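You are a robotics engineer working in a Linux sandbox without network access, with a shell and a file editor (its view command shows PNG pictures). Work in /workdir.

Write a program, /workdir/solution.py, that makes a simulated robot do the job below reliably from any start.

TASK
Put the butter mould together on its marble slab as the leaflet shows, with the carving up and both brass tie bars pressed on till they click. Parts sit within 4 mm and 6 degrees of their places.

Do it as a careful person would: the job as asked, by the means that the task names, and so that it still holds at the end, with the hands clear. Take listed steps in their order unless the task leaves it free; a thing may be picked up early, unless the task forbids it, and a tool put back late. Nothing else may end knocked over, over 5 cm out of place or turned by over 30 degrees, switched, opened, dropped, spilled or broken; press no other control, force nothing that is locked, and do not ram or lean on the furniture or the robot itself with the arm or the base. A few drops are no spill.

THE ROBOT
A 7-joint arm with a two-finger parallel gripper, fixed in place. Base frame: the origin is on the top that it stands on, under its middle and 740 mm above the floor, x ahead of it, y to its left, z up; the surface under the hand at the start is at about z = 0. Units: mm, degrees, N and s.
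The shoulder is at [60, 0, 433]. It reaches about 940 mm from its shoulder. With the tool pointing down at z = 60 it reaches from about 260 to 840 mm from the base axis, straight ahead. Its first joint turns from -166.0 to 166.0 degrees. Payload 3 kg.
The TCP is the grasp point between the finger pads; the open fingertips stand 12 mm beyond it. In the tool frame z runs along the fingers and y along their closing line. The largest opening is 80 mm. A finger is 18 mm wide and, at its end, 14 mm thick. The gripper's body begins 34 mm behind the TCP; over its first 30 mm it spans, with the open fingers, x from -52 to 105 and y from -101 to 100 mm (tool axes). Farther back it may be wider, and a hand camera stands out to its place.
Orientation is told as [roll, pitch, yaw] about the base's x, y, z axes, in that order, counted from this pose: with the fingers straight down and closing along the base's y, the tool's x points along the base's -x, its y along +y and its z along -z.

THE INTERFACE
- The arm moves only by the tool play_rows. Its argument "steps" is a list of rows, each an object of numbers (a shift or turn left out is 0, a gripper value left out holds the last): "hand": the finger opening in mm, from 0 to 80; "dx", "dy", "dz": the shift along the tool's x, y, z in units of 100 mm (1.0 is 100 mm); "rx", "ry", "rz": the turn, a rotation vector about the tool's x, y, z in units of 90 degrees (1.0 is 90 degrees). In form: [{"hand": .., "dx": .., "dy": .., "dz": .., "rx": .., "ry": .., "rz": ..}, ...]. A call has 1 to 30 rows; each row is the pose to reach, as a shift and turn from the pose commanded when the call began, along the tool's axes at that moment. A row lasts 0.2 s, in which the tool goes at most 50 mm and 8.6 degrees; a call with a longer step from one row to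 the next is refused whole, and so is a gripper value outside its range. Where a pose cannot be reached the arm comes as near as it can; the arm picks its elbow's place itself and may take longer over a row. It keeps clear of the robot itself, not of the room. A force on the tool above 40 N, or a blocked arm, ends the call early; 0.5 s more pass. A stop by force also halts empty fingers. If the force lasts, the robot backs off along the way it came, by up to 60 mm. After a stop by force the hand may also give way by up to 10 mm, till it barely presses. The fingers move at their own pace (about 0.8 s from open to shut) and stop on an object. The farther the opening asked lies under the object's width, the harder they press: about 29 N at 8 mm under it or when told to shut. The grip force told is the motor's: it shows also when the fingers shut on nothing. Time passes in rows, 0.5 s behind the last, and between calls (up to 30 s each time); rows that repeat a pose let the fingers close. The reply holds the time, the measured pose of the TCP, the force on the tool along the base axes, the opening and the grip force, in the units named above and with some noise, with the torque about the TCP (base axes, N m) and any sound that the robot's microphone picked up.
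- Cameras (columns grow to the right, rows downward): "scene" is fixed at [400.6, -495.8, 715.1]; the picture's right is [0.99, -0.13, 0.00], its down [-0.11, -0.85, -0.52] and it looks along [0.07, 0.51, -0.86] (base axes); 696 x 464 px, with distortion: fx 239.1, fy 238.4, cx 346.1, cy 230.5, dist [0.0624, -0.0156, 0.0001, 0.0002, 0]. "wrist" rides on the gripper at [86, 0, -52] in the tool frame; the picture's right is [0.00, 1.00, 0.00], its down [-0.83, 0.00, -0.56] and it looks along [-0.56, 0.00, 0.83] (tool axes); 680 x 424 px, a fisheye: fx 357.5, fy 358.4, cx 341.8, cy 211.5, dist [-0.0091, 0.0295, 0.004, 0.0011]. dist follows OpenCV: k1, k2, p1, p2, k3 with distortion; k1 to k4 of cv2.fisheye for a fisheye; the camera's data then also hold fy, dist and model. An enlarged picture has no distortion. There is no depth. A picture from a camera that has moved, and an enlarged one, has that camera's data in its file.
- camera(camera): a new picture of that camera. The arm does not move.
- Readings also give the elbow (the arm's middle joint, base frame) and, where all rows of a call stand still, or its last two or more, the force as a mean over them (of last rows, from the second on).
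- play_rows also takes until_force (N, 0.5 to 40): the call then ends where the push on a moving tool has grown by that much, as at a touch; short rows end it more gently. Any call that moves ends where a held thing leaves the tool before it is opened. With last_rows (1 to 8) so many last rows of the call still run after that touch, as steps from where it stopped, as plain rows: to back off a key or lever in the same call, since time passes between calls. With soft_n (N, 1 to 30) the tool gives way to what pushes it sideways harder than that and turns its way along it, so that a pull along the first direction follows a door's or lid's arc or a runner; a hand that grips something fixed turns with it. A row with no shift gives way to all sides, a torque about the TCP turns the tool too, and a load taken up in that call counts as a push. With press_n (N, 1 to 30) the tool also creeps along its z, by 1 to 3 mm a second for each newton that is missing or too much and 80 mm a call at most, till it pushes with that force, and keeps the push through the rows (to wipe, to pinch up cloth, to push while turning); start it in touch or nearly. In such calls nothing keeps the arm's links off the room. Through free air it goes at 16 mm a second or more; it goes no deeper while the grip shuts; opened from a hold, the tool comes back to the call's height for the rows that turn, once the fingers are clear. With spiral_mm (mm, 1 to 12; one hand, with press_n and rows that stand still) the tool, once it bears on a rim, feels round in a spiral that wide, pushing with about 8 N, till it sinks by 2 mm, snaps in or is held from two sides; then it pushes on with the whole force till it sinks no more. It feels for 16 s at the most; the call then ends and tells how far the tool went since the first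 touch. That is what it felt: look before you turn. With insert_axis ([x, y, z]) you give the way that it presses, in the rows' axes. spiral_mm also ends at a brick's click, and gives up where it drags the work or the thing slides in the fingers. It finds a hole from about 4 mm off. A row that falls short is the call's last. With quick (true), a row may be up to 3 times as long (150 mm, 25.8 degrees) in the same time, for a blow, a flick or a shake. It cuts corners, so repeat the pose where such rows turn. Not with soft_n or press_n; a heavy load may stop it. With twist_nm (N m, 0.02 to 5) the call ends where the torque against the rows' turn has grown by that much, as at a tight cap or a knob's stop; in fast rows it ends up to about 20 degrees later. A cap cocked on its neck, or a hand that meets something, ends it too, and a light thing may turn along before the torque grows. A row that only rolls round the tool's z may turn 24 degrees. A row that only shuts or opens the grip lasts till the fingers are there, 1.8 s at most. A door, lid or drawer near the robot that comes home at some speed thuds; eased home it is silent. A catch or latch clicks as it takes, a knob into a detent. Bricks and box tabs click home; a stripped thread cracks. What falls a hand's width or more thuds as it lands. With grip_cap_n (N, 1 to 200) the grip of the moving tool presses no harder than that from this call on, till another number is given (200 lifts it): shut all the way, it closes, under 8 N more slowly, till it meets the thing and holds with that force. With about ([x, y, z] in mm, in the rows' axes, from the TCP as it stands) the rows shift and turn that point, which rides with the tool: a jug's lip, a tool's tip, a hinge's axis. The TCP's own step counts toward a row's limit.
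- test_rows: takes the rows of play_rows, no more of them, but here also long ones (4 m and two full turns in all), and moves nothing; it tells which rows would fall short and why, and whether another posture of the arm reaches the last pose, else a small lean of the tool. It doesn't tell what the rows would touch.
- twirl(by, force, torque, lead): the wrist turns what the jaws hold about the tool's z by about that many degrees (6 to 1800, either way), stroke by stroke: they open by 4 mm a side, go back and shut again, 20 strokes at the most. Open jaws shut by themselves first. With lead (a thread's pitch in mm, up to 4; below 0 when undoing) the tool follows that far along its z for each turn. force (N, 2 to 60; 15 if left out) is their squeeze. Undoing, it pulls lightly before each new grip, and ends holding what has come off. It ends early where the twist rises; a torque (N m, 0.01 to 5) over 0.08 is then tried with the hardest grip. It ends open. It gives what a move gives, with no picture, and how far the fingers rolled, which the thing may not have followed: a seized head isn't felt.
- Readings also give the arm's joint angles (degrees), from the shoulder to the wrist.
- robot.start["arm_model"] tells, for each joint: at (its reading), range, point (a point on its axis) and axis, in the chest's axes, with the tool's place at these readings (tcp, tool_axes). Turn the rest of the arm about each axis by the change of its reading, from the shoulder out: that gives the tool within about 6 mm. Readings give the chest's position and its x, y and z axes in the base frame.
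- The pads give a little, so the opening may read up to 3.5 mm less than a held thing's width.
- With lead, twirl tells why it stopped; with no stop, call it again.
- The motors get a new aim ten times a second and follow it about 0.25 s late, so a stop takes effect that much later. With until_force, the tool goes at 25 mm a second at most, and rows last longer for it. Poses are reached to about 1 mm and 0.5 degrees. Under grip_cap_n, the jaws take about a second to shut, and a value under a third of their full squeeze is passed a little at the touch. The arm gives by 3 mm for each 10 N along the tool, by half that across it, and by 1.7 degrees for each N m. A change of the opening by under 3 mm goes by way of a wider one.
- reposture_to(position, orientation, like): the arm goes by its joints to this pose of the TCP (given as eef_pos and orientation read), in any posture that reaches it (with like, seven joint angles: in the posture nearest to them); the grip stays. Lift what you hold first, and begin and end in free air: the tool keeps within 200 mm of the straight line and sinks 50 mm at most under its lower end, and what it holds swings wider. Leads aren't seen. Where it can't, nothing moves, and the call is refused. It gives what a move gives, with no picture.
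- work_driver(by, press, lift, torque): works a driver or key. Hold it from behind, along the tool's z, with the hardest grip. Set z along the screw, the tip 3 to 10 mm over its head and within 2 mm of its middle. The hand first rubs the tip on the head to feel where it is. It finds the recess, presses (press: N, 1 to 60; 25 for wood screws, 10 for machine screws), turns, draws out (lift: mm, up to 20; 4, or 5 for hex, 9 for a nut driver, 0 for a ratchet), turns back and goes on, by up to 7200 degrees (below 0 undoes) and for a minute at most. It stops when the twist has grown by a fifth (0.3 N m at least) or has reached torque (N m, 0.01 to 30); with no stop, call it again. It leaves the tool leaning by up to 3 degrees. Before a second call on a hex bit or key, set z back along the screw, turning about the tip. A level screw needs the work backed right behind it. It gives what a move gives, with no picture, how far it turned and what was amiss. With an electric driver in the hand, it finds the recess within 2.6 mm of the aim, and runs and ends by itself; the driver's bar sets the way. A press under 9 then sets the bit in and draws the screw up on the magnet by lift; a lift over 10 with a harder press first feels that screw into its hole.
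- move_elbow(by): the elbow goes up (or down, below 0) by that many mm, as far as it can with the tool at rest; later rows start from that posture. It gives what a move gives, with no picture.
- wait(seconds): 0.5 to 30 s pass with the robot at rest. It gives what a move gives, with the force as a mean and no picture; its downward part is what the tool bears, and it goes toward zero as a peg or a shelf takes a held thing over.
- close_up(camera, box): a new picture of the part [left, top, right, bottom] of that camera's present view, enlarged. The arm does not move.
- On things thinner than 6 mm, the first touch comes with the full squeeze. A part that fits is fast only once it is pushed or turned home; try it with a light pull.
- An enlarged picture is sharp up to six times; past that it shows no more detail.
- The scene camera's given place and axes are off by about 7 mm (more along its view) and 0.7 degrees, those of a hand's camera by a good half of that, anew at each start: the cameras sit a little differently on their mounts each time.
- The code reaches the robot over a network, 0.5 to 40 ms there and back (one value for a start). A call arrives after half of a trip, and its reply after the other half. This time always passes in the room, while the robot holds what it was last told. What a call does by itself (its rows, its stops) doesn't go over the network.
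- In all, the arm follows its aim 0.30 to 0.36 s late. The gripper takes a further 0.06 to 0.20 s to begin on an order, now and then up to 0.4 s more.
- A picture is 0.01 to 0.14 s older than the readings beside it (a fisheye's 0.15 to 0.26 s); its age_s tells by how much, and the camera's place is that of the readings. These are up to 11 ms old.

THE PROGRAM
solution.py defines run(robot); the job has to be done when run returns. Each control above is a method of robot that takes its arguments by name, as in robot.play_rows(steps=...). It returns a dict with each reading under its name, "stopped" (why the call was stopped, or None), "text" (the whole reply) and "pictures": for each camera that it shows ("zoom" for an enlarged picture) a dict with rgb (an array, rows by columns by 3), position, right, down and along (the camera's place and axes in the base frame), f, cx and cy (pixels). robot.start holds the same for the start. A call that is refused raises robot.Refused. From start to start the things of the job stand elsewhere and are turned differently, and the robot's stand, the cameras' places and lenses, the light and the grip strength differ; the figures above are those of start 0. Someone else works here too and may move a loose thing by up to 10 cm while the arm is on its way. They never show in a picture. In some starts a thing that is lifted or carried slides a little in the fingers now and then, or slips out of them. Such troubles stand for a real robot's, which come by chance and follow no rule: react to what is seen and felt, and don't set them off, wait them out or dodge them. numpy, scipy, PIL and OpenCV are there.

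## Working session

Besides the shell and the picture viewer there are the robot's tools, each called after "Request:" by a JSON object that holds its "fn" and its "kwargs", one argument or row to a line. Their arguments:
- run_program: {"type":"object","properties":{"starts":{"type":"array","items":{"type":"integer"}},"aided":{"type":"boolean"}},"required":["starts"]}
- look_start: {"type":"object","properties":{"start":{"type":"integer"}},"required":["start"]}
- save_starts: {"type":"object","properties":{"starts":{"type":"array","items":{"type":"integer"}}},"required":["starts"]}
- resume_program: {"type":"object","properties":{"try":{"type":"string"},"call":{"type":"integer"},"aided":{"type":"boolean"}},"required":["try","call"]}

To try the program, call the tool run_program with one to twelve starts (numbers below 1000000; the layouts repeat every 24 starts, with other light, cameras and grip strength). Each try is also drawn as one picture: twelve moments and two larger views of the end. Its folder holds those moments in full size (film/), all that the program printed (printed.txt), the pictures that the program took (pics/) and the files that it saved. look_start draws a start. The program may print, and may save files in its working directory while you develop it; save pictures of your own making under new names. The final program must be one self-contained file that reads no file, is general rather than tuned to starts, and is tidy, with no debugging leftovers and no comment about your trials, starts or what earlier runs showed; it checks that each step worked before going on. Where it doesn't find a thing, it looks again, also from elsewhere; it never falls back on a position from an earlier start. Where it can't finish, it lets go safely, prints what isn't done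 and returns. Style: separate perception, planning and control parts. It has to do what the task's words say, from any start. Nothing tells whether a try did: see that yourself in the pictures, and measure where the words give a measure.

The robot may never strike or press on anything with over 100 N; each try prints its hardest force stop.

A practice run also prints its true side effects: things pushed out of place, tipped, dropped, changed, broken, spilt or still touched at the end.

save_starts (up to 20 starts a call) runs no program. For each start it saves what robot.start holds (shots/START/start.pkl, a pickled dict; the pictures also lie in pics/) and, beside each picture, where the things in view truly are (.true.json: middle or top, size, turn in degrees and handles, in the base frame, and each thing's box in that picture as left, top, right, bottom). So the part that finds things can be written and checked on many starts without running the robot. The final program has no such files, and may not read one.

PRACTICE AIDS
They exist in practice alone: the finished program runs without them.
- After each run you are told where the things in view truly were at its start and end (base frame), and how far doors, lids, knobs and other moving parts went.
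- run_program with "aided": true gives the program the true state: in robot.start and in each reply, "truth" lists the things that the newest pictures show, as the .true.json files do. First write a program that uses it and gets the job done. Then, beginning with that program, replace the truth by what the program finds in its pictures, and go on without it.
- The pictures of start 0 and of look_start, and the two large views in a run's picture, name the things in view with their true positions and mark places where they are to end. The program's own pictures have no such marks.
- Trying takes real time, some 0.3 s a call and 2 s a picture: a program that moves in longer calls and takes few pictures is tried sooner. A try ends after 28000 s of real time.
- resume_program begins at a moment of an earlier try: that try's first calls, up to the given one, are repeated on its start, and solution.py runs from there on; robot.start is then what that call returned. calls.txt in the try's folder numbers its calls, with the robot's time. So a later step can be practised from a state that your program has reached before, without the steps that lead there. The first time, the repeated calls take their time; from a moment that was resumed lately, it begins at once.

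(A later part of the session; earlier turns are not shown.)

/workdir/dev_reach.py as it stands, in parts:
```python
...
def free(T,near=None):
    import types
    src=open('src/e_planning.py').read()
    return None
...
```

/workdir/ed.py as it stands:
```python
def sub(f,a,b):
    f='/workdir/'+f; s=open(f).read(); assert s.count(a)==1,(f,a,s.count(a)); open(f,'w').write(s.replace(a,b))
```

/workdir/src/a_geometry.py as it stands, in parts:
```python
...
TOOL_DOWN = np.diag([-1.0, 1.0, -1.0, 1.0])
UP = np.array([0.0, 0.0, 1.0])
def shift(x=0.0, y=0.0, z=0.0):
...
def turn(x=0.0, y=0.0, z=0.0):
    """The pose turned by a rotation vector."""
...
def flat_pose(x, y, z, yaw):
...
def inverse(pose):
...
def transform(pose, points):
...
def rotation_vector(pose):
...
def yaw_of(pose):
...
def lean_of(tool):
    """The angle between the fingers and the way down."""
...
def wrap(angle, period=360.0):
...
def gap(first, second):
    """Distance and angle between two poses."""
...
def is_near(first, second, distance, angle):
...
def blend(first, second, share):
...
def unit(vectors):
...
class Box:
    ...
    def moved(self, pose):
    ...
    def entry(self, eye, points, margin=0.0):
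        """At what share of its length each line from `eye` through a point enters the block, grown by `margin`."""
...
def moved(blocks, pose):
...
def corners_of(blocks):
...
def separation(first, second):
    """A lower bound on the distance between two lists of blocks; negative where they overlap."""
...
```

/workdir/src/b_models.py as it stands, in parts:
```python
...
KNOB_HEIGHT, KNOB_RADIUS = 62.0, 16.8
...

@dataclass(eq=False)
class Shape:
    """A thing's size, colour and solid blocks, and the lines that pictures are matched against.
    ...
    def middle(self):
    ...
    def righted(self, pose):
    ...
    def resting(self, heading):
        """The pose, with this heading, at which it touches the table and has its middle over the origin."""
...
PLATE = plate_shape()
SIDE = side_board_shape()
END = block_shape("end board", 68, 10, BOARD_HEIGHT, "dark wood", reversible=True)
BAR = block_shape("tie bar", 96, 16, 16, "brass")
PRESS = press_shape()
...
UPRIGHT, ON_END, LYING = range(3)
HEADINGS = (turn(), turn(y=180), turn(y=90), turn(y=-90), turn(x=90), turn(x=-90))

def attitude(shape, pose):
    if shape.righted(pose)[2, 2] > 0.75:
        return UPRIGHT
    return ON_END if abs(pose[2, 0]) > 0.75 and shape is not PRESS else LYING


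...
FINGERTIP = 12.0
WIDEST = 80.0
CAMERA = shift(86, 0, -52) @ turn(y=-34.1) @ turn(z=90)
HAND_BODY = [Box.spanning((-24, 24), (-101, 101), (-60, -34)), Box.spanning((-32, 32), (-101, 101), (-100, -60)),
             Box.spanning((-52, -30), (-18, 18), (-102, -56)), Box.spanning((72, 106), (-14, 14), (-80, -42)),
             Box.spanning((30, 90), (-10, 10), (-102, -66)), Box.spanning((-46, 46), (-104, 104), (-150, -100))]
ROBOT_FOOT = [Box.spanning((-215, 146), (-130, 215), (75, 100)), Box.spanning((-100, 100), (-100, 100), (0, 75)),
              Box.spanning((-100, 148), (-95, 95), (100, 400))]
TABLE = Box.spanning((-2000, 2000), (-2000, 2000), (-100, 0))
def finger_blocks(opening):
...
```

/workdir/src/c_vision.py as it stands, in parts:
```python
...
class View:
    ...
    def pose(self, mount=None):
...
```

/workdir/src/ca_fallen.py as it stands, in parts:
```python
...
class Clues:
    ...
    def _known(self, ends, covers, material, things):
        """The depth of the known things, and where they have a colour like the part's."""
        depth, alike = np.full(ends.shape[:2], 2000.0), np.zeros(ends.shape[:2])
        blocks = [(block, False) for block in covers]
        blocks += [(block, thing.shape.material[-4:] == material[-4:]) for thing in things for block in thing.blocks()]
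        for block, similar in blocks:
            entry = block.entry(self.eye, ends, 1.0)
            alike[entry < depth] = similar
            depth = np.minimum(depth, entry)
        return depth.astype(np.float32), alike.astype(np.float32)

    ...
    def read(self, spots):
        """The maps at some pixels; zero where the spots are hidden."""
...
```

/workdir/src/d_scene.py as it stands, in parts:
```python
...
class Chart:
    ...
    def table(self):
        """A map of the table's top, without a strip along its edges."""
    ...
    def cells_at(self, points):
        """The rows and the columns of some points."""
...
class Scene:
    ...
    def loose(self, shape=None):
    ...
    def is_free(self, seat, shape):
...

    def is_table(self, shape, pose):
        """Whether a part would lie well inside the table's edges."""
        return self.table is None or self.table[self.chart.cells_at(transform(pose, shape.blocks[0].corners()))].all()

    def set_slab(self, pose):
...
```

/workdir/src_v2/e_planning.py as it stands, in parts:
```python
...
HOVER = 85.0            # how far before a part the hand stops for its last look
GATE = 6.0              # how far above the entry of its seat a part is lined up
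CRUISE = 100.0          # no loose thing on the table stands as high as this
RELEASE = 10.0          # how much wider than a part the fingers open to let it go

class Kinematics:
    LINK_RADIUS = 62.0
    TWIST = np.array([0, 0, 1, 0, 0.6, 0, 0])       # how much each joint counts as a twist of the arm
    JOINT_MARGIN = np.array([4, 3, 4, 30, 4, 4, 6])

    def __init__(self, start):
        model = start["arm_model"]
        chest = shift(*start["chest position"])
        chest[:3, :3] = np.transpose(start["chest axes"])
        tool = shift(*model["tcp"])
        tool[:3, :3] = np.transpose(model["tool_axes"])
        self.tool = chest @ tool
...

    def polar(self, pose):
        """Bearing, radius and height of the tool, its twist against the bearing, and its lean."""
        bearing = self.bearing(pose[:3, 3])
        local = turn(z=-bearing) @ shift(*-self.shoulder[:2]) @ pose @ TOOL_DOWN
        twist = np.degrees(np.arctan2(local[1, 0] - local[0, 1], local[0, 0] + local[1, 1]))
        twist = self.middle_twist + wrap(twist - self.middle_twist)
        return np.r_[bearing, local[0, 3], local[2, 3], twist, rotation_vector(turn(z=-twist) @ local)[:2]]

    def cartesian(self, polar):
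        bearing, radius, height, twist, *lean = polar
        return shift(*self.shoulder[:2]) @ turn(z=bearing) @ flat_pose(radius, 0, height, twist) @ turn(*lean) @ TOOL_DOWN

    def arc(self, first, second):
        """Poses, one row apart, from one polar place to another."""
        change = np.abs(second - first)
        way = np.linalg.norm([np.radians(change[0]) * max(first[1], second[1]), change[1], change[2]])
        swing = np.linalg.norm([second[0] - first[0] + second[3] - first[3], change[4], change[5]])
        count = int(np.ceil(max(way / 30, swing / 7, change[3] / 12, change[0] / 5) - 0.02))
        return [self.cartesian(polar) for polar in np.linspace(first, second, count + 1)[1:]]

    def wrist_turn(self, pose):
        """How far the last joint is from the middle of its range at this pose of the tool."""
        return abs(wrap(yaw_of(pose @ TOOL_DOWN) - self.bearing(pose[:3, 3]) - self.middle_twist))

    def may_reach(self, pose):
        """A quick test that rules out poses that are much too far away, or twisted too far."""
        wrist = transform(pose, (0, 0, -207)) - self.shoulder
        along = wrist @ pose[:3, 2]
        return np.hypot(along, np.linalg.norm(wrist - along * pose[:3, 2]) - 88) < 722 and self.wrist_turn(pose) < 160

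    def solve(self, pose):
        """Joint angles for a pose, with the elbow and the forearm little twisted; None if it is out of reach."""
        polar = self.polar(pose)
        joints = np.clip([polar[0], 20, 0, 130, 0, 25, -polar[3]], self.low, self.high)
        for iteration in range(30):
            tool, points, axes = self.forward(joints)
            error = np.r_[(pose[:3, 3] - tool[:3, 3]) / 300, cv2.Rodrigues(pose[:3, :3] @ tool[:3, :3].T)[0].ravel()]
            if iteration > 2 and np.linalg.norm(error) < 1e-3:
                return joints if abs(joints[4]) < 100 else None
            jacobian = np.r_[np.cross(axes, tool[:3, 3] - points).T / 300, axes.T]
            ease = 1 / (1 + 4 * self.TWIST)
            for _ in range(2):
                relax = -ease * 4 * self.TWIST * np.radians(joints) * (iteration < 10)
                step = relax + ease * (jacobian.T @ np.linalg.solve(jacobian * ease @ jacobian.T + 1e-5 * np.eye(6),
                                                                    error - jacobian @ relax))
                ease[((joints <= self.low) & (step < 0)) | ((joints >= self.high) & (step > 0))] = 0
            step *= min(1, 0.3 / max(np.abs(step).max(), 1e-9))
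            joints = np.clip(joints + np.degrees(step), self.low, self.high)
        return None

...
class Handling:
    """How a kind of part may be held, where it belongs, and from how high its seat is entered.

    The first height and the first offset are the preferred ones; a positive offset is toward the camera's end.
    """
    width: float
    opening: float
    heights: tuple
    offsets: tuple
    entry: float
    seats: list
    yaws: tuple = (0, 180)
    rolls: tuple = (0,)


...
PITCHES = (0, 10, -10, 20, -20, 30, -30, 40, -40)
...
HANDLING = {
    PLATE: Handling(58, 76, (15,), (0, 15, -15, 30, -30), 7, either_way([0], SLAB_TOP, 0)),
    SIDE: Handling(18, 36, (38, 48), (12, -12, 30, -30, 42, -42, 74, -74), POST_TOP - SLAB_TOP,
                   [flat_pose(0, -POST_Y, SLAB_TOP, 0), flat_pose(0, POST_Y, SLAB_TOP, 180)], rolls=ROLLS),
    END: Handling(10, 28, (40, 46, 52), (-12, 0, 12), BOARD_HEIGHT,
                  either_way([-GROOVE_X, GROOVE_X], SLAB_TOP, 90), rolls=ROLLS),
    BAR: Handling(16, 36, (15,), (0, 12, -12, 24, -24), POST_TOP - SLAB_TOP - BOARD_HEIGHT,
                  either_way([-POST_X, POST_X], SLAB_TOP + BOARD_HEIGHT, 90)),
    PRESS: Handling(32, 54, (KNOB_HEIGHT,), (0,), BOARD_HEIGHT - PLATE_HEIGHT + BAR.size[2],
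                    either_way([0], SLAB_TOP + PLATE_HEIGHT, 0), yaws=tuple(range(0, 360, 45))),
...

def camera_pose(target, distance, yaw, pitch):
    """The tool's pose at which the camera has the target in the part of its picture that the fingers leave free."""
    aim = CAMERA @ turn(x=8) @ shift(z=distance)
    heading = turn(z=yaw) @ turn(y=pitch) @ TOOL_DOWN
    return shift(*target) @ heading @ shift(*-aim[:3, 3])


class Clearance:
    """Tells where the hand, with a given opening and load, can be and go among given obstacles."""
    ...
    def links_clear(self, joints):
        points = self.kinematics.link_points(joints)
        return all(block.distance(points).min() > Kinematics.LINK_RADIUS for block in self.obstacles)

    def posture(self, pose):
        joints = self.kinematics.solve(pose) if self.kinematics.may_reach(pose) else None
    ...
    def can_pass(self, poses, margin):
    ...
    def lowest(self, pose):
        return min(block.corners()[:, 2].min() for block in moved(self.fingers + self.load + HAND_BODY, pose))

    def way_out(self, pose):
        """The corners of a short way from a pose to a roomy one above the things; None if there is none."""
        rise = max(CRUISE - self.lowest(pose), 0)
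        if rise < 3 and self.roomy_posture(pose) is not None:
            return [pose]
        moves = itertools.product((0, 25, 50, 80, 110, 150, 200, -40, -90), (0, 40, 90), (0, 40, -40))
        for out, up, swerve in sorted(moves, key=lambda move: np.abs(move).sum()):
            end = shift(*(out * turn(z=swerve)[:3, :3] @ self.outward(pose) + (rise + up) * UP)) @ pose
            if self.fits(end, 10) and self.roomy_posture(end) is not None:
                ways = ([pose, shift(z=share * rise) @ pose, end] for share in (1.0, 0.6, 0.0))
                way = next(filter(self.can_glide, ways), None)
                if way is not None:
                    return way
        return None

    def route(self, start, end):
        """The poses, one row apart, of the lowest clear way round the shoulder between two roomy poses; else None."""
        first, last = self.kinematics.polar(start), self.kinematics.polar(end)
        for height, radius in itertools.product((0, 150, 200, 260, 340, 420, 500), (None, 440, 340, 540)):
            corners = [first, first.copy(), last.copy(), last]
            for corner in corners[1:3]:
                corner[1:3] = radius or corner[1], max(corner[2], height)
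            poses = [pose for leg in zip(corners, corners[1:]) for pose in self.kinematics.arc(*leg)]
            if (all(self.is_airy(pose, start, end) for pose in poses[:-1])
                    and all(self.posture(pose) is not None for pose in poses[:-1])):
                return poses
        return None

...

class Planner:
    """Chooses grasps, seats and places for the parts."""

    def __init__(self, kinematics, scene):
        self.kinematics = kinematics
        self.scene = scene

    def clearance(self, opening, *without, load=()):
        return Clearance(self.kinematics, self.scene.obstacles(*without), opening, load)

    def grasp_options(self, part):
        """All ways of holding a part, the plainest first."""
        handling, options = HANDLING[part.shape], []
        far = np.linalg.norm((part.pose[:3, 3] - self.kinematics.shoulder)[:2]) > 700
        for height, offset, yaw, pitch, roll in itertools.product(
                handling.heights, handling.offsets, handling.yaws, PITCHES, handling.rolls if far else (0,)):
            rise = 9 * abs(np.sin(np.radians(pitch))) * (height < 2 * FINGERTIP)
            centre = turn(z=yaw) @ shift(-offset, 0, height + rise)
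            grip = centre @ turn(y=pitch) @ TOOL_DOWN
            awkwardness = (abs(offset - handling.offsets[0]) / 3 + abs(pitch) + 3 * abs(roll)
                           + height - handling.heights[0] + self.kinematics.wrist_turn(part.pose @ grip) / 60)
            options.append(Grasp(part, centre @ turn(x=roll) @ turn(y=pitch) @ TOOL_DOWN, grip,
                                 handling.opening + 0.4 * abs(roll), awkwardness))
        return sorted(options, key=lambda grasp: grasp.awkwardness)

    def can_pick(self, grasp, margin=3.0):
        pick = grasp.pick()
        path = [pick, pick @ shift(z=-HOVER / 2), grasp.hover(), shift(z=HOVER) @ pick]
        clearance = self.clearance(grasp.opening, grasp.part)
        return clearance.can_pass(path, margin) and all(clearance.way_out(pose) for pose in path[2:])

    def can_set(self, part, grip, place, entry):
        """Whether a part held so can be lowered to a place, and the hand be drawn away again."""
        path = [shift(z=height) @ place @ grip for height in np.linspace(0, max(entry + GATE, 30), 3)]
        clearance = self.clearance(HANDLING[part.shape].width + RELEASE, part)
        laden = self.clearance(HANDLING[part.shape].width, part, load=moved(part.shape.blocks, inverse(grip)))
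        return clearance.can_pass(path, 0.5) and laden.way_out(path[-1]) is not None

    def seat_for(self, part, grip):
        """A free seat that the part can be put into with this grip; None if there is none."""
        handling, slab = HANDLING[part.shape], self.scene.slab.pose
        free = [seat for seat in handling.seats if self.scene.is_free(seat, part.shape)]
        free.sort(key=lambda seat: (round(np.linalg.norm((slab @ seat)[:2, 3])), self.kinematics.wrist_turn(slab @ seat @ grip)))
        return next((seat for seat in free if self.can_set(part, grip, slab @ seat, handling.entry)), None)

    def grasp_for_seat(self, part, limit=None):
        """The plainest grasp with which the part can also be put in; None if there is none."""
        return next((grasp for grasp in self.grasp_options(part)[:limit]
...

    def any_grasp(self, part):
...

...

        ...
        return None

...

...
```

```bash
cd /workdir && sed -i 's/thing.shape.material\[-4:\] == material\[-4:\]) for thing in things for block in thing.blocks()\]/thing.shape.material.split()[-1] in material)\n                   for thing in things for block in thing.blocks()]/' src/ca_fallen.py && python3 - <<'E'
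from ed import sub
f='src/e_planning.py'
sub(f,'''RELEASE = 10.0 ''','''STEEPEST = 72.0         # how far the fingers may lean while a part is turned over
RELEASE = 10.0 ''')
sub(f,'''    def polar(self, pose):
        """Bearing, radius and height of the tool, its twist against the bearing, and its lean."""
        bearing = self.bearing(pose[:3, 3])
        local = turn(z=-bearing) @ shift(*-self.shoulder[:2]) @ pose @ TOOL_DOWN
        twist = np.degrees(np.arctan2(local[1, 0] - local[0, 1], local[0, 0] + local[1, 1]))
        twist = self.middle_twist + wrap(twist - self.middle_twist)
        return np.r_[bearing, local[0, 3], local[2, 3], twist, rotation_vector(turn(z=-twist) @ local)[:2]]

    def cartesian(self, polar):
        bearing, radius, height, twist, *lean = polar
        return shift(*self.shoulder[:2]) @ turn(z=bearing) @ flat_pose(radius, 0, height, twist) @ turn(*lean) @ TOOL_DOWN
''','''    def spot(self, bearing, radius):
        return self.shoulder * (1, 1, 0) + radius * turn(z=bearing)[:3, 0]

    def twist(self, pose):
        """How far the tool is turned about the vertical, counted from the bearing."""
        heading = np.degrees(np.arctan2(-pose[1, 0] - pose[0, 1], pose[1, 1] - pose[0, 0]))
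        return self.middle_twist + wrap(heading - self.bearing(pose[:3, 3]) - self.middle_twist)

    def polar(self, pose):
        """Bearing, radius and height of the tool, its twist, and its lean."""
        bearing, twist = self.bearing(pose[:3, 3]), self.twist(pose)
        lean = rotation_vector(turn(z=-bearing - twist) @ pose @ TOOL_DOWN)[:2]
        return np.r_[bearing, np.linalg.norm((pose[:3, 3] - self.shoulder)[:2]), pose[2, 3], twist, lean]

    def cartesian(self, polar):
        bearing, radius, height, twist, *lean = polar
        return flat_pose(*self.spot(bearing, radius)[:2], height, bearing + twist) @ turn(*lean) @ TOOL_DOWN
''')
sub(f,'return abs(wrap(yaw_of(pose @ TOOL_DOWN) - self.bearing(pose[:3, 3]) - self.middle_twist))','return abs(self.twist(pose) - self.middle_twist)')
sub(f,'''                return joints if abs(joints[4]) < 100 else None''','''                folded = joints[3] > 170
                return joints if abs(joints[4]) < (50 if folded else 100) else None''')
sub(f,'''    width: float
    opening: float
    heights''','''    heights''')
sub(f,'Handling(58, 76, ','Handling(');sub(f,'Handling(18, 36, ','Handling(');sub(f,'Handling(10, 28, ','Handling(');sub(f,'Handling(16, 36, ','Handling(');sub(f,'Handling(32, 54, ','Handling(')
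s=open('/workdir/'+f).read()
a=s.index('@dataclass\nclass Grasp:'); b=s.index('def camera_pose')
s=s[:a]+'''def width_at(shape, grip):
    """How wide a part is between the fingers."""
    return 2 * KNOB_RADIUS - 1 if shape.knob else shape.size[np.abs(grip[:3, 1]).argmax()]


def pinches(shape):
    """Frames on a part whose y runs along a line that the fingers can span."""
    if shape.knob:
        return [flat_pose(0, 0, KNOB_HEIGHT, yaw) for yaw in (0, 90)]

    def spots(size):
        offsets = {0.0} | ({size / 2 - 12} if size > 30 else set()) | ({size / 4} if size > 80 else set())
        return sorted(offsets | {-offset for offset in offsets})

    frames = []
    for heading in (turn(), turn(z=90), turn(x=90)):
        length, width, height = np.abs(shape.size @ heading[:3, :3])
        if width < WIDEST - 10:
            frames += [shape.middle() @ heading @ shift(x, 0, z) for x in spots(length) for z in spots(height)]
    return frames


def top_face(shape, pose):
    """The frame, in the part's own, of the middle of the face that is uppermost, and that face's two half sizes."""
    heading = min(HEADINGS, key=lambda heading: -(pose @ heading)[2, 2])
    half = np.abs(shape.size @ heading[:3, :3]) / 2
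    return shape.middle() @ heading @ shift(z=half[2]), half[:2]


@dataclass
class Grasp:
    """`closing` is the tool's pose in the part's frame as the fingers close, `grip` that once the part hangs."""
    part: Thing
    closing: np.ndarray
    grip: np.ndarray
    awkwardness: float

    def width(self):
        return width_at(self.part.shape, self.grip)

    def opening(self):
        return min(self.width() + 20 + 0.4 * gap(self.closing, self.grip)[1], WIDEST)

    def pick(self):
        return self.part.pose @ self.closing

    def hover(self):
        return self.pick() @ shift(z=-HOVER)


@dataclass
class Pull:
    """The shut fingertips press on a flat part, at the pose `touch` in its frame, and draw it along by `step`."""
    part: Thing
    touch: np.ndarray
    step: np.ndarray

    def hover(self):
        return shift(z=40) @ self.part.pose @ self.touch


@contextmanager
def supposing(owner, **values):
    """Gives some attributes other values for a while."""
    before = {name: getattr(owner, name) for name in values}
    vars(owner).update(values)
    try:
        yield
    finally:
        vars(owner).update(before)


def first(items):
    return next((item for item in items if item is not None), None)


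'''+s[b:]
a=s.index('class Planner:')
s=s[:a]+'''class Planner:
    """Chooses grasps, seats and places for the parts."""

    def __init__(self, kinematics, scene):
        self.kinematics = kinematics
        self.scene = scene
        self.shunned = []       # poses of the tool that it was kept from reaching

    def clearance(self, opening, *without, load=()):
        return Clearance(self.kinematics, self.scene.obstacles(*without), opening, load)

    def is_shunned(self, pose):
        return any(is_near(pose, other, 20, 12) for other in self.shunned)

    # ---- grasps

    def upright_grasps(self, part):
        """All ways of holding an upright part from above, the plainest first."""
        handling, grasps = HANDLING[part.shape], []
        far = np.linalg.norm((part.pose[:3, 3] - self.kinematics.shoulder)[:2]) > 700
        for height, offset, yaw, pitch, roll in itertools.product(
                handling.heights, handling.offsets, handling.yaws, PITCHES, handling.rolls if far else (0,)):
            rise = 9 * abs(np.sin(np.radians(pitch))) * (height < 2 * FINGERTIP)
            centre = turn(z=yaw) @ shift(-offset, 0, height + rise)
            grip = centre @ turn(y=pitch) @ TOOL_DOWN
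            awkwardness = (abs(offset - handling.offsets[0]) / 3 + abs(pitch) + 3 * abs(roll)
                           + height - handling.heights[0] + self.kinematics.wrist_turn(part.pose @ grip) / 60)
            grasps.append(Grasp(part, centre @ turn(x=roll) @ turn(y=pitch) @ TOOL_DOWN, grip, awkwardness))
        return sorted(grasps, key=lambda grasp: grasp.awkwardness) if part.attitude() == UPRIGHT else []

    def turning_grasps(self, part, goal):
        """All ways of holding a part so that it can be put down in the attitude `goal`, or a better one."""
        shape, grasps = part.shape, []
        floor = max(lowest(part.blocks()), 0) + 2
        for pinch in (pinch for pinch in pinches(shape) if abs((part.pose @ pinch)[2, 1]) < 0.6):
            upward = unit((part.pose @ pinch)[2, :3] * (1, 0, 1))
            lever = np.linalg.norm((inverse(shape.middle()) @ pinch)[:3, 3])
            for angle, flip in itertools.product(range(0, 360, 5), (0, 180)):
                heading = turn(y=angle) @ turn(z=flip)
                tool = part.pose @ pinch @ heading
                if lean_of(tool) > STEEPEST:
                    continue
                tips = moved(finger_blocks(width_at(shape, pinch) + 12)[::3], tool)
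                grip = pinch @ shift(*max(floor - lowest(tips), 0) * upward) @ heading
                rest = self.rest_for(shape, grip)
                if rest is not None and attitude(shape, rest) <= goal and self.holds_well(shape, grip):
                    leans = lean_of(tool) + 1.5 * max(lean_of(rest @ grip) - 45, 0)
                    grasps.append(Grasp(part, grip, grip, 200 * attitude(shape, rest) + leans + lever / 3))
        return sorted(grasps, key=lambda grasp: grasp.awkwardness)

    @staticmethod
    def holds_well(shape, grip):
        """Whether enough of the finger pads lies on the part, and the hand's body keeps clear of it."""
        pad = transform(grip, [(x, 0, z) for x in (-7, 0, 7) for z in (11, 7, 3, -1)])
        covered = np.min([block.distance(pad) for block in shape.blocks], axis=0) < 0
        return covered.sum() >= 4 and separation(moved(HAND_BODY, grip), shape.blocks) > 3

    def can_pick(self, grasp, margin=3.0):
        pick = grasp.pick()
        path = [pick, pick @ shift(z=-HOVER / 2), grasp.hover(), shift(z=HOVER) @ pick]
        clearance = self.clearance(grasp.opening(), grasp.part)
        return (not self.is_shunned(pick) and clearance.can_pass(path, margin)
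                and all(clearance.way_out(pose) for pose in path[2:]))

    def grasp_for_seat(self, part, limit=None):
        """The plainest grasp with which the part can also be put in; None if there is none."""
        return first(grasp for grasp in self.upright_grasps(part)[:limit]
                     if self.can_pick(grasp) and self.seat_for(part, grasp.grip) is not None)

    def grasp_to_right(self, part, limit=None):
        """The plainest grasp with which a fallen part can be put down nearer to upright; None if there is none."""
        return first(filter(self.can_pick, self.turning_grasps(part, part.attitude() - 1)[:limit]))

    def grasp_to_advance(self, part, limit=None):
        return (self.grasp_for_seat if part.attitude() == UPRIGHT else self.grasp_to_right)(part, limit)

    def any_grasp(self, part):
        for margin in (3.0, 1.0):
            grasps = self.upright_grasps(part) + self.turning_grasps(part, LYING)
            grasp = first(grasp for grasp in grasps if self.can_pick(grasp, margin))
            if grasp is not None:
                return grasp
        return None

    # ---- seats and places

    def can_set(self, part, grip, place, entry):
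        """Whether a part held so can be lowered to a place, and the hand be drawn away again."""
        path = [shift(z=height) @ place @ grip for height in np.linspace(0, max(entry + GATE, 30), 3)]
        clearance = self.clearance(width_at(part.shape, grip) + RELEASE, part)
        laden = self.clearance(width_at(part.shape, grip), part, load=moved(part.shape.blocks, inverse(grip)))
        return not self.is_shunned(path[0]) and clearance.can_pass(path, 0.5) and laden.way_out(path[-1]) is not None

    def free_seats(self, shape):
        return [seat for seat in HANDLING[shape].seats if self.scene.is_free(seat, shape)]

    def seat_for(self, part, grip):
        """A free seat, the nearer first, that the part can be put into with this grip; None if there is none."""
        slab = self.scene.slab.pose
        seats = sorted(self.free_seats(part.shape), key=lambda seat: (
            round(np.linalg.norm((slab @ seat)[:2, 3])), self.kinematics.wrist_turn(slab @ seat @ grip)))
        return first(seat for seat in seats
                     if lean_of(grip) < 46 and self.can_set(part, grip, slab @ seat, HANDLING[part.shape].entry))

    def seat_under(self, part):
        """The free seat into which a loose part has fallen; None if there is none."""
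        for seat in self.free_seats(part.shape):
            offset = inverse(self.scene.slab.pose @ seat) @ part.pose
            if is_near(shift(z=offset[2, 3]), offset, 5, 10) and offset[2, 3] < HANDLING[part.shape].entry - 3:
                return seat
        return None

    @staticmethod
    def rest_for(shape, grip):
        """The most upright way in which a part held so can be set on the table; None if there is none."""
        for rest in RESTS[shape]:
            tool = rest @ grip
            lean = np.radians(lean_of(tool))
            wrist = tool[2, 3] + Kinematics.HAND * np.cos(lean) - Kinematics.WRIST * np.sin(lean)
            if (lean_of(tool) <= STEEPEST and wrist > Kinematics.LINK_RADIUS + 10 and lowest(moved(HAND_BODY, tool)) > 4
                    and lowest(moved(finger_blocks(width_at(shape, grip) + RELEASE), tool)) > 1.2):
                return rest
        return None

    def places(self, part, grip, away_from):
        """Free, roomy places on the table where a held part can be put down, the nearest first."""
        obstacles, rest = self.scene.obstacles(part) + ROBOT_FOOT, self.rest_for(part.shape, grip)
        if rest is None:
            rest = part.shape.resting(shift(*-part.pose[:3, 3]) @ part.pose)
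        now = self.kinematics.twist(part.pose @ grip)
        spots = [self.kinematics.spot(bearing, radius) for radius in range(330, 700, 45) for bearing in range(-110, 111, 6)]
        for spot in sorted(spots, key=lambda spot: np.linalg.norm(spot[:2] - part.pose[:2, 3])):
            if (away_from is None or np.linalg.norm(spot - away_from) > 260) and self.scene.is_table(spot[None]):
                places = [flat_pose(*spot, yaw) @ rest for yaw in range(0, 360, 30)]
                for place in sorted(places, key=lambda place: abs(self.kinematics.twist(place @ grip) - now)):
                    blocks = moved(part.shape.blocks, place)
                    if (self.scene.is_table(corners_of(blocks)) and separation(blocks, obstacles) > 45
                            and self.can_set(part, grip, place, HOVER)):
                        yield place

    def parking(self, part, grip, away_from=None):
        """A place for a held part, if possible one from which it can go on toward its seat; None if there is none."""
        places = []
        for place in itertools.islice(self.places(part, grip, away_from), 40):
            places.append(place)
            with supposing(part, pose=part.shape.righted(place)):
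                if self.grasp_to_advance(part, limit=30) is not None:
                    return place
        return first(places)

    # ---- parts that cannot be grasped where they are

    def touches(self, part, spots):
        """Poses in a part's frame, the most upright first, with the shut fingertips on spots of its top."""
        clearance, (face, _) = self.clearance(0, part), top_face(part.shape, part.pose)
        if part.shape.knob:
            face = shift(z=KNOB_HEIGHT + 12.5)
        poses = [(abs(pitch) + np.linalg.norm(spot) / 4, face @ flat_pose(*spot, 0, yaw) @ turn(y=pitch) @ TOOL_DOWN
                  @ shift(9 * np.sign(pitch), 0, -FINGERTIP))
                 for spot, pitch, yaw in itertools.product(spots, PITCHES, range(0, 360, 15))]
        poses.sort(key=lambda entry: entry[0] + self.kinematics.wrist_turn(part.pose @ entry[1]) / 30)
        for _, touch in poses:
            path = [shift(z=height) @ part.pose @ touch for height in (-3, 40)]
            if not self.is_shunned(path[0]) and clearance.can_pass(path, 2.0) and clearance.way_out(path[-1]):
                yield touch

    def pull(self, part):
        """The shortest pull that frees a part that lies flat on the table; None if there is none."""
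        blocks, (_, half) = part.blocks(), top_face(part.shape, part.pose)
        if lowest(blocks) > 2 or corners_of(blocks)[:, 2].max() > 22:
            return None
        spots = {(along * half[0], across * half[1] * (half[1] > 20))
                 for along in (0, 0.4, -0.4, 0.72, -0.72) for across in (0, 0.5, -0.5)}
        touches = list(itertools.islice(self.touches(part, sorted(spots)), 12))
        clearance, start = self.clearance(0, part), part.pose
        for distance, heading in itertools.product((30, 50, 75, 100, 130, 165) if touches else (), range(0, 360, 20)):
            step = shift(*(distance * turn(z=heading)[:3, 0]))
            sweep = [blend(start, step @ start, share) for share in np.linspace(0.2, 1.05, 6)]
            if not (self.scene.is_table(corners_of(moved(blocks, step)))
                    and min(separation(moved(part.shape.blocks, pose), clearance.obstacles) for pose in sweep) > 8):
                continue
            with supposing(part, pose=blend(start, step @ start, 0.85)):
                freed = self.grasp_to_advance(part, limit=24) is not None
            for touch in touches if freed else ():
                if clearance.can_pass([pose @ touch for pose in sweep] + [shift(z=40) @ step @ start @ touch], 2.0):
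                    return Pull(part, touch, step)
        return None

    def way_to_take(self, part):
        """A grasp or a pull that gets a part nearer to being built in; None if there is none."""
        return self.grasp_to_advance(part) or self.any_grasp(part) or self.pull(part)

    def blocker(self, part):
        """The grasp of a neighbour that has to be put aside before the part can be taken; None if none helps."""
        near = sorted((other for other in self.scene.loose() if other is not part),
                      key=lambda other: np.linalg.norm(other.middle() - part.middle()))[:3]
        for group in (group for size in (1, 2, 3) for group in itertools.combinations(near, size)):
            with supposing(self.scene, parts=[other for other in self.scene.parts if other not in group]):
                helps = self.way_to_take(part) is not None
            grasp = first(map(self.any_grasp, group)) if helps else None
            if grasp is not None:
                return grasp
        return None

    def survey_poses(self, twist):
        """Two arcs of high views over the whole table; a different `twist` looks from elsewhere."""
        arcs = ((380, 32, (-75, -25, 25, 75)), (470, 8, (88, 53, 18, -18, -53, -88)))
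        for radius, pitch, bearings in arcs:
            for bearing in np.array(bearings) + twist:
                eye = self.kinematics.spot(bearing, radius) + 500 * UP
                yield shift(*eye) @ turn(z=bearing + 2 * twist) @ turn(y=pitch) @ TOOL_DOWN @ shift(*-CAMERA[:3, 3])
'''
open('/workdir/'+f,'w').write(s)
sub(f,'''    LINK_RADIUS = 62.0
''','''    LINK_RADIUS = 62.0
    HAND, WRIST = 207.0, 88.0                       # how far behind and beside the TCP the middle of the wrist is
''')
sub(f,'''        wrist = transform(pose, (0, 0, -207)) - self.shoulder
        along = wrist @ pose[:3, 2]
        return np.hypot(along, np.linalg.norm(wrist - along * pose[:3, 2]) - 88) < 722 and self.wrist_turn(pose) < 160
''','''        wrist = transform(pose, (0, 0, -self.HAND)) - self.shoulder
        along = wrist @ pose[:3, 2]
        across = np.linalg.norm(wrist - along * pose[:3, 2]) - self.WRIST
        return np.hypot(along, across) < 722 and self.wrist_turn(pose) < 160
''')
sub(f,'''for block in self.obstacles)

    def posture''','''for block in self.obstacles + [TABLE])

    def posture''')
sub(f,'''        return min(block.corners()[:, 2].min() for block in moved(self.fingers + self.load + HAND_BODY, pose))''','''        return lowest(moved(self.fingers + self.load + HAND_BODY, pose))''')
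sub(f,'''                way = next(filter(self.can_glide, ways), None)''','''                way = first(filter(self.can_glide, ways))''')
sub(f,'''    def arc(self, first, second):
        """Poses, one row apart, from one polar place to another."""
        change = np.abs(second - first)
        way = np.linalg.norm([np.radians(change[0]) * max(first[1], second[1]), change[1], change[2]])
        swing = np.linalg.norm([second[0] - first[0] + second[3] - first[3], change[4], change[5]])
        count = int(np.ceil(max(way / 30, swing / 7, change[3] / 12, change[0] / 5) - 0.02))
        return [self.cartesian(polar) for polar in np.linspace(first, second, count + 1)[1:]]
''','''    def arc(self, start, end):
        """Poses, one row apart, from one polar place to another."""
        bearing, radius, height, twist, *lean = end - start
        way = np.linalg.norm([np.radians(bearing) * max(start[1], end[1]), radius, height])
        swing = np.linalg.norm([bearing + twist, *lean])
        count = int(np.ceil(max(way / 30, swing / 7, abs(twist) / 12, abs(bearing) / 5) - 0.02))
        return [self.cartesian(polar) for polar in np.linspace(start, end, count + 1)[1:]]
''')
sub(f,'''        first, last = self.kinematics.polar(start), self.kinematics.polar(end)
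        for height, radius in itertools.product((0, 150, 200, 260, 340, 420, 500), (None, 440, 340, 540)):
            corners = [first, first.copy(), last.copy(), last]
''','''        ends = [self.kinematics.polar(start), self.kinematics.polar(end)]
        for height, radius in itertools.product((0, 150, 200, 260, 340, 420, 500), (None, 440, 340, 540)):
            corners = np.repeat(ends, 2, axis=0)
''')
sub('src/b_models.py','''

def attitude(shape, pose):''','''RESTS = {shape: [shape.resting(heading) for heading in headings] for shape, headings in (
    (SIDE, HEADINGS), (END, HEADINGS), (PRESS, HEADINGS[:1]),
    (PLATE, HEADINGS[:1] + HEADINGS[2:] + HEADINGS[1:2]), (BAR, HEADINGS[:1] + HEADINGS[2:] + HEADINGS[1:2]))}


def attitude(shape, pose):''')
sub('src/d_scene.py','''    def is_table(self, shape, pose):
        """Whether a part would lie well inside the table's edges."""
        return self.table is None or self.table[self.chart.cells_at(transform(pose, shape.blocks[0].corners()))].all()
''','''    def is_table(self, points):
        """Whether all the points lie well inside the table's edges."""
        return self.table[self.chart.cells_at(points)].all()
''')
E
cat dev_plan.py
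```

```text
from dev import *
import json
def true_scene(n):
    th=layout(n)
    for f in glob.glob('runs/0*_start%d/survey.pkl'%n): th+= [t for w in pickle.load(open(f,'rb'))[0] for t in w['truth']]
    sc=Scene(); seen=[]
    for t in th:
        if any(u['name']==t['name'] and np.linalg.norm(np.subtract(u['centre'],t['centre']))<10 for u in seen): continue
        seen.append(t); T=true_pose(t)
        if 'slab' in t['name']: sc.set_slab(T)
        elif 'leaflet' in t['name']: sc.leaflet=Thing(LEAFLET,T@shift(y=-97))
        elif 'stand' in t['name']: sc.stand=Thing(STAND,T)
        else: sc.parts.append(Thing(SH[t['name']],T))
    return sc

def plan_layout(n,K):
    sc=true_scene(n); P=Planner(K,sc); out=[]; t0=time.time()
    def reach(pose,opening,part=None,load=()):
        C=P.clearance(opening,part,load=load); l=C.way_out(pose); return l
    for shape in (PLATE,SIDE,SIDE,END,END,BAR,BAR,PRESS):
        if not sc.loose(shape): out.append('--'); continue
        note=''; g=None
        for k in range(6):
            gs=[g for g in map(P.grasp_for_seat,sc.loose(shape)) if g]
            if gs: g=min(gs,key=lambda g:g.awkwardness); break
            part=sc.loose(shape)[0]; m=P.way_to_take(part); away=None
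            if m is None: m=P.blocker(part); away=part.pose[:3,3]
            if m is None: break
            if isinstance(m,Pull):
                note+='[pull %d lean %d at %s%s]'%(np.linalg.norm(m.step[:3,3]),np.degrees(np.arccos(-m.touch[2,2])),transform(m.touch,(0,0,12))[:2].round(),'' if reach(shift(z=40)@part.pose@m.touch,0) else '!!landing'); part.pose=m.step@part.pose
            else:
                pl=P.parking(m.part,m.grip,away); note+='[park %s %s]'%(m.part.shape.name,None if pl is None else pl[:2,3].round())
                if pl is None: break
                m.part.pose=pl
        if not g: out.append('!!FAIL '+shape.name+note); part=sc.loose(shape)[0]; part.seat=[s for s in HANDLING[shape].seats if sc.is_free(s,shape)][0]; sc.set_slab(sc.slab.pose); continue
        seat=P.seat_for(g.part,g.grip); H=HANDLING[shape]
        load=moved(shape.blocks,inverse(g.grip))
        l1=reach(g.hover(),g.opening); l2=reach(shift(z=HOVER)@g.pick(),H.width,g.part,load)
        l3=reach(shift(z=H.entry+GATE)@sc.slab.pose@seat@g.grip,H.width,g.part,load)
        if any(l is None for l in(l1,l2,l3)): note+='!!landing%s'%[l is not None for l in(l1,l2,l3)]
        elif P.clearance(H.width,g.part,load=load).route(l2[-1],l3[-1]) is None: note+='!!route'
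        pitch=np.degrees(np.arcsin(g.grip[0,2])); roll=gap(g.grip,g.closing)[1]
        out.append(note+('ok' if g.awkwardness<4 else '%s(o%d h%d p%d r%d%s)'%(shape.name[:4],round(g.grip[0,3]),g.grip[2,3],round(pitch),round(roll),'S' if roll>1 and g.part.pose[2,3]>3 else '')))
        g.part.seat=seat; sc.set_slab(sc.slab.pose)
    return '%d %s %.0fs '%(n,'' if sc.leaflet else 'noleaf',time.time()-t0)+' '.join(out)
K=Kinematics(pickle.load(open('shots/9/start.pkl','rb')))
def _f(n): return plan_layout(n,K)
if __name__=='__main__':
    from multiprocessing import Pool
    with Pool(2) as p:
        for r in p.imap(_f,list(map(int,sys.argv[1:])) if sys.argv[1:] else range(24)): print(r,flush=True)
```

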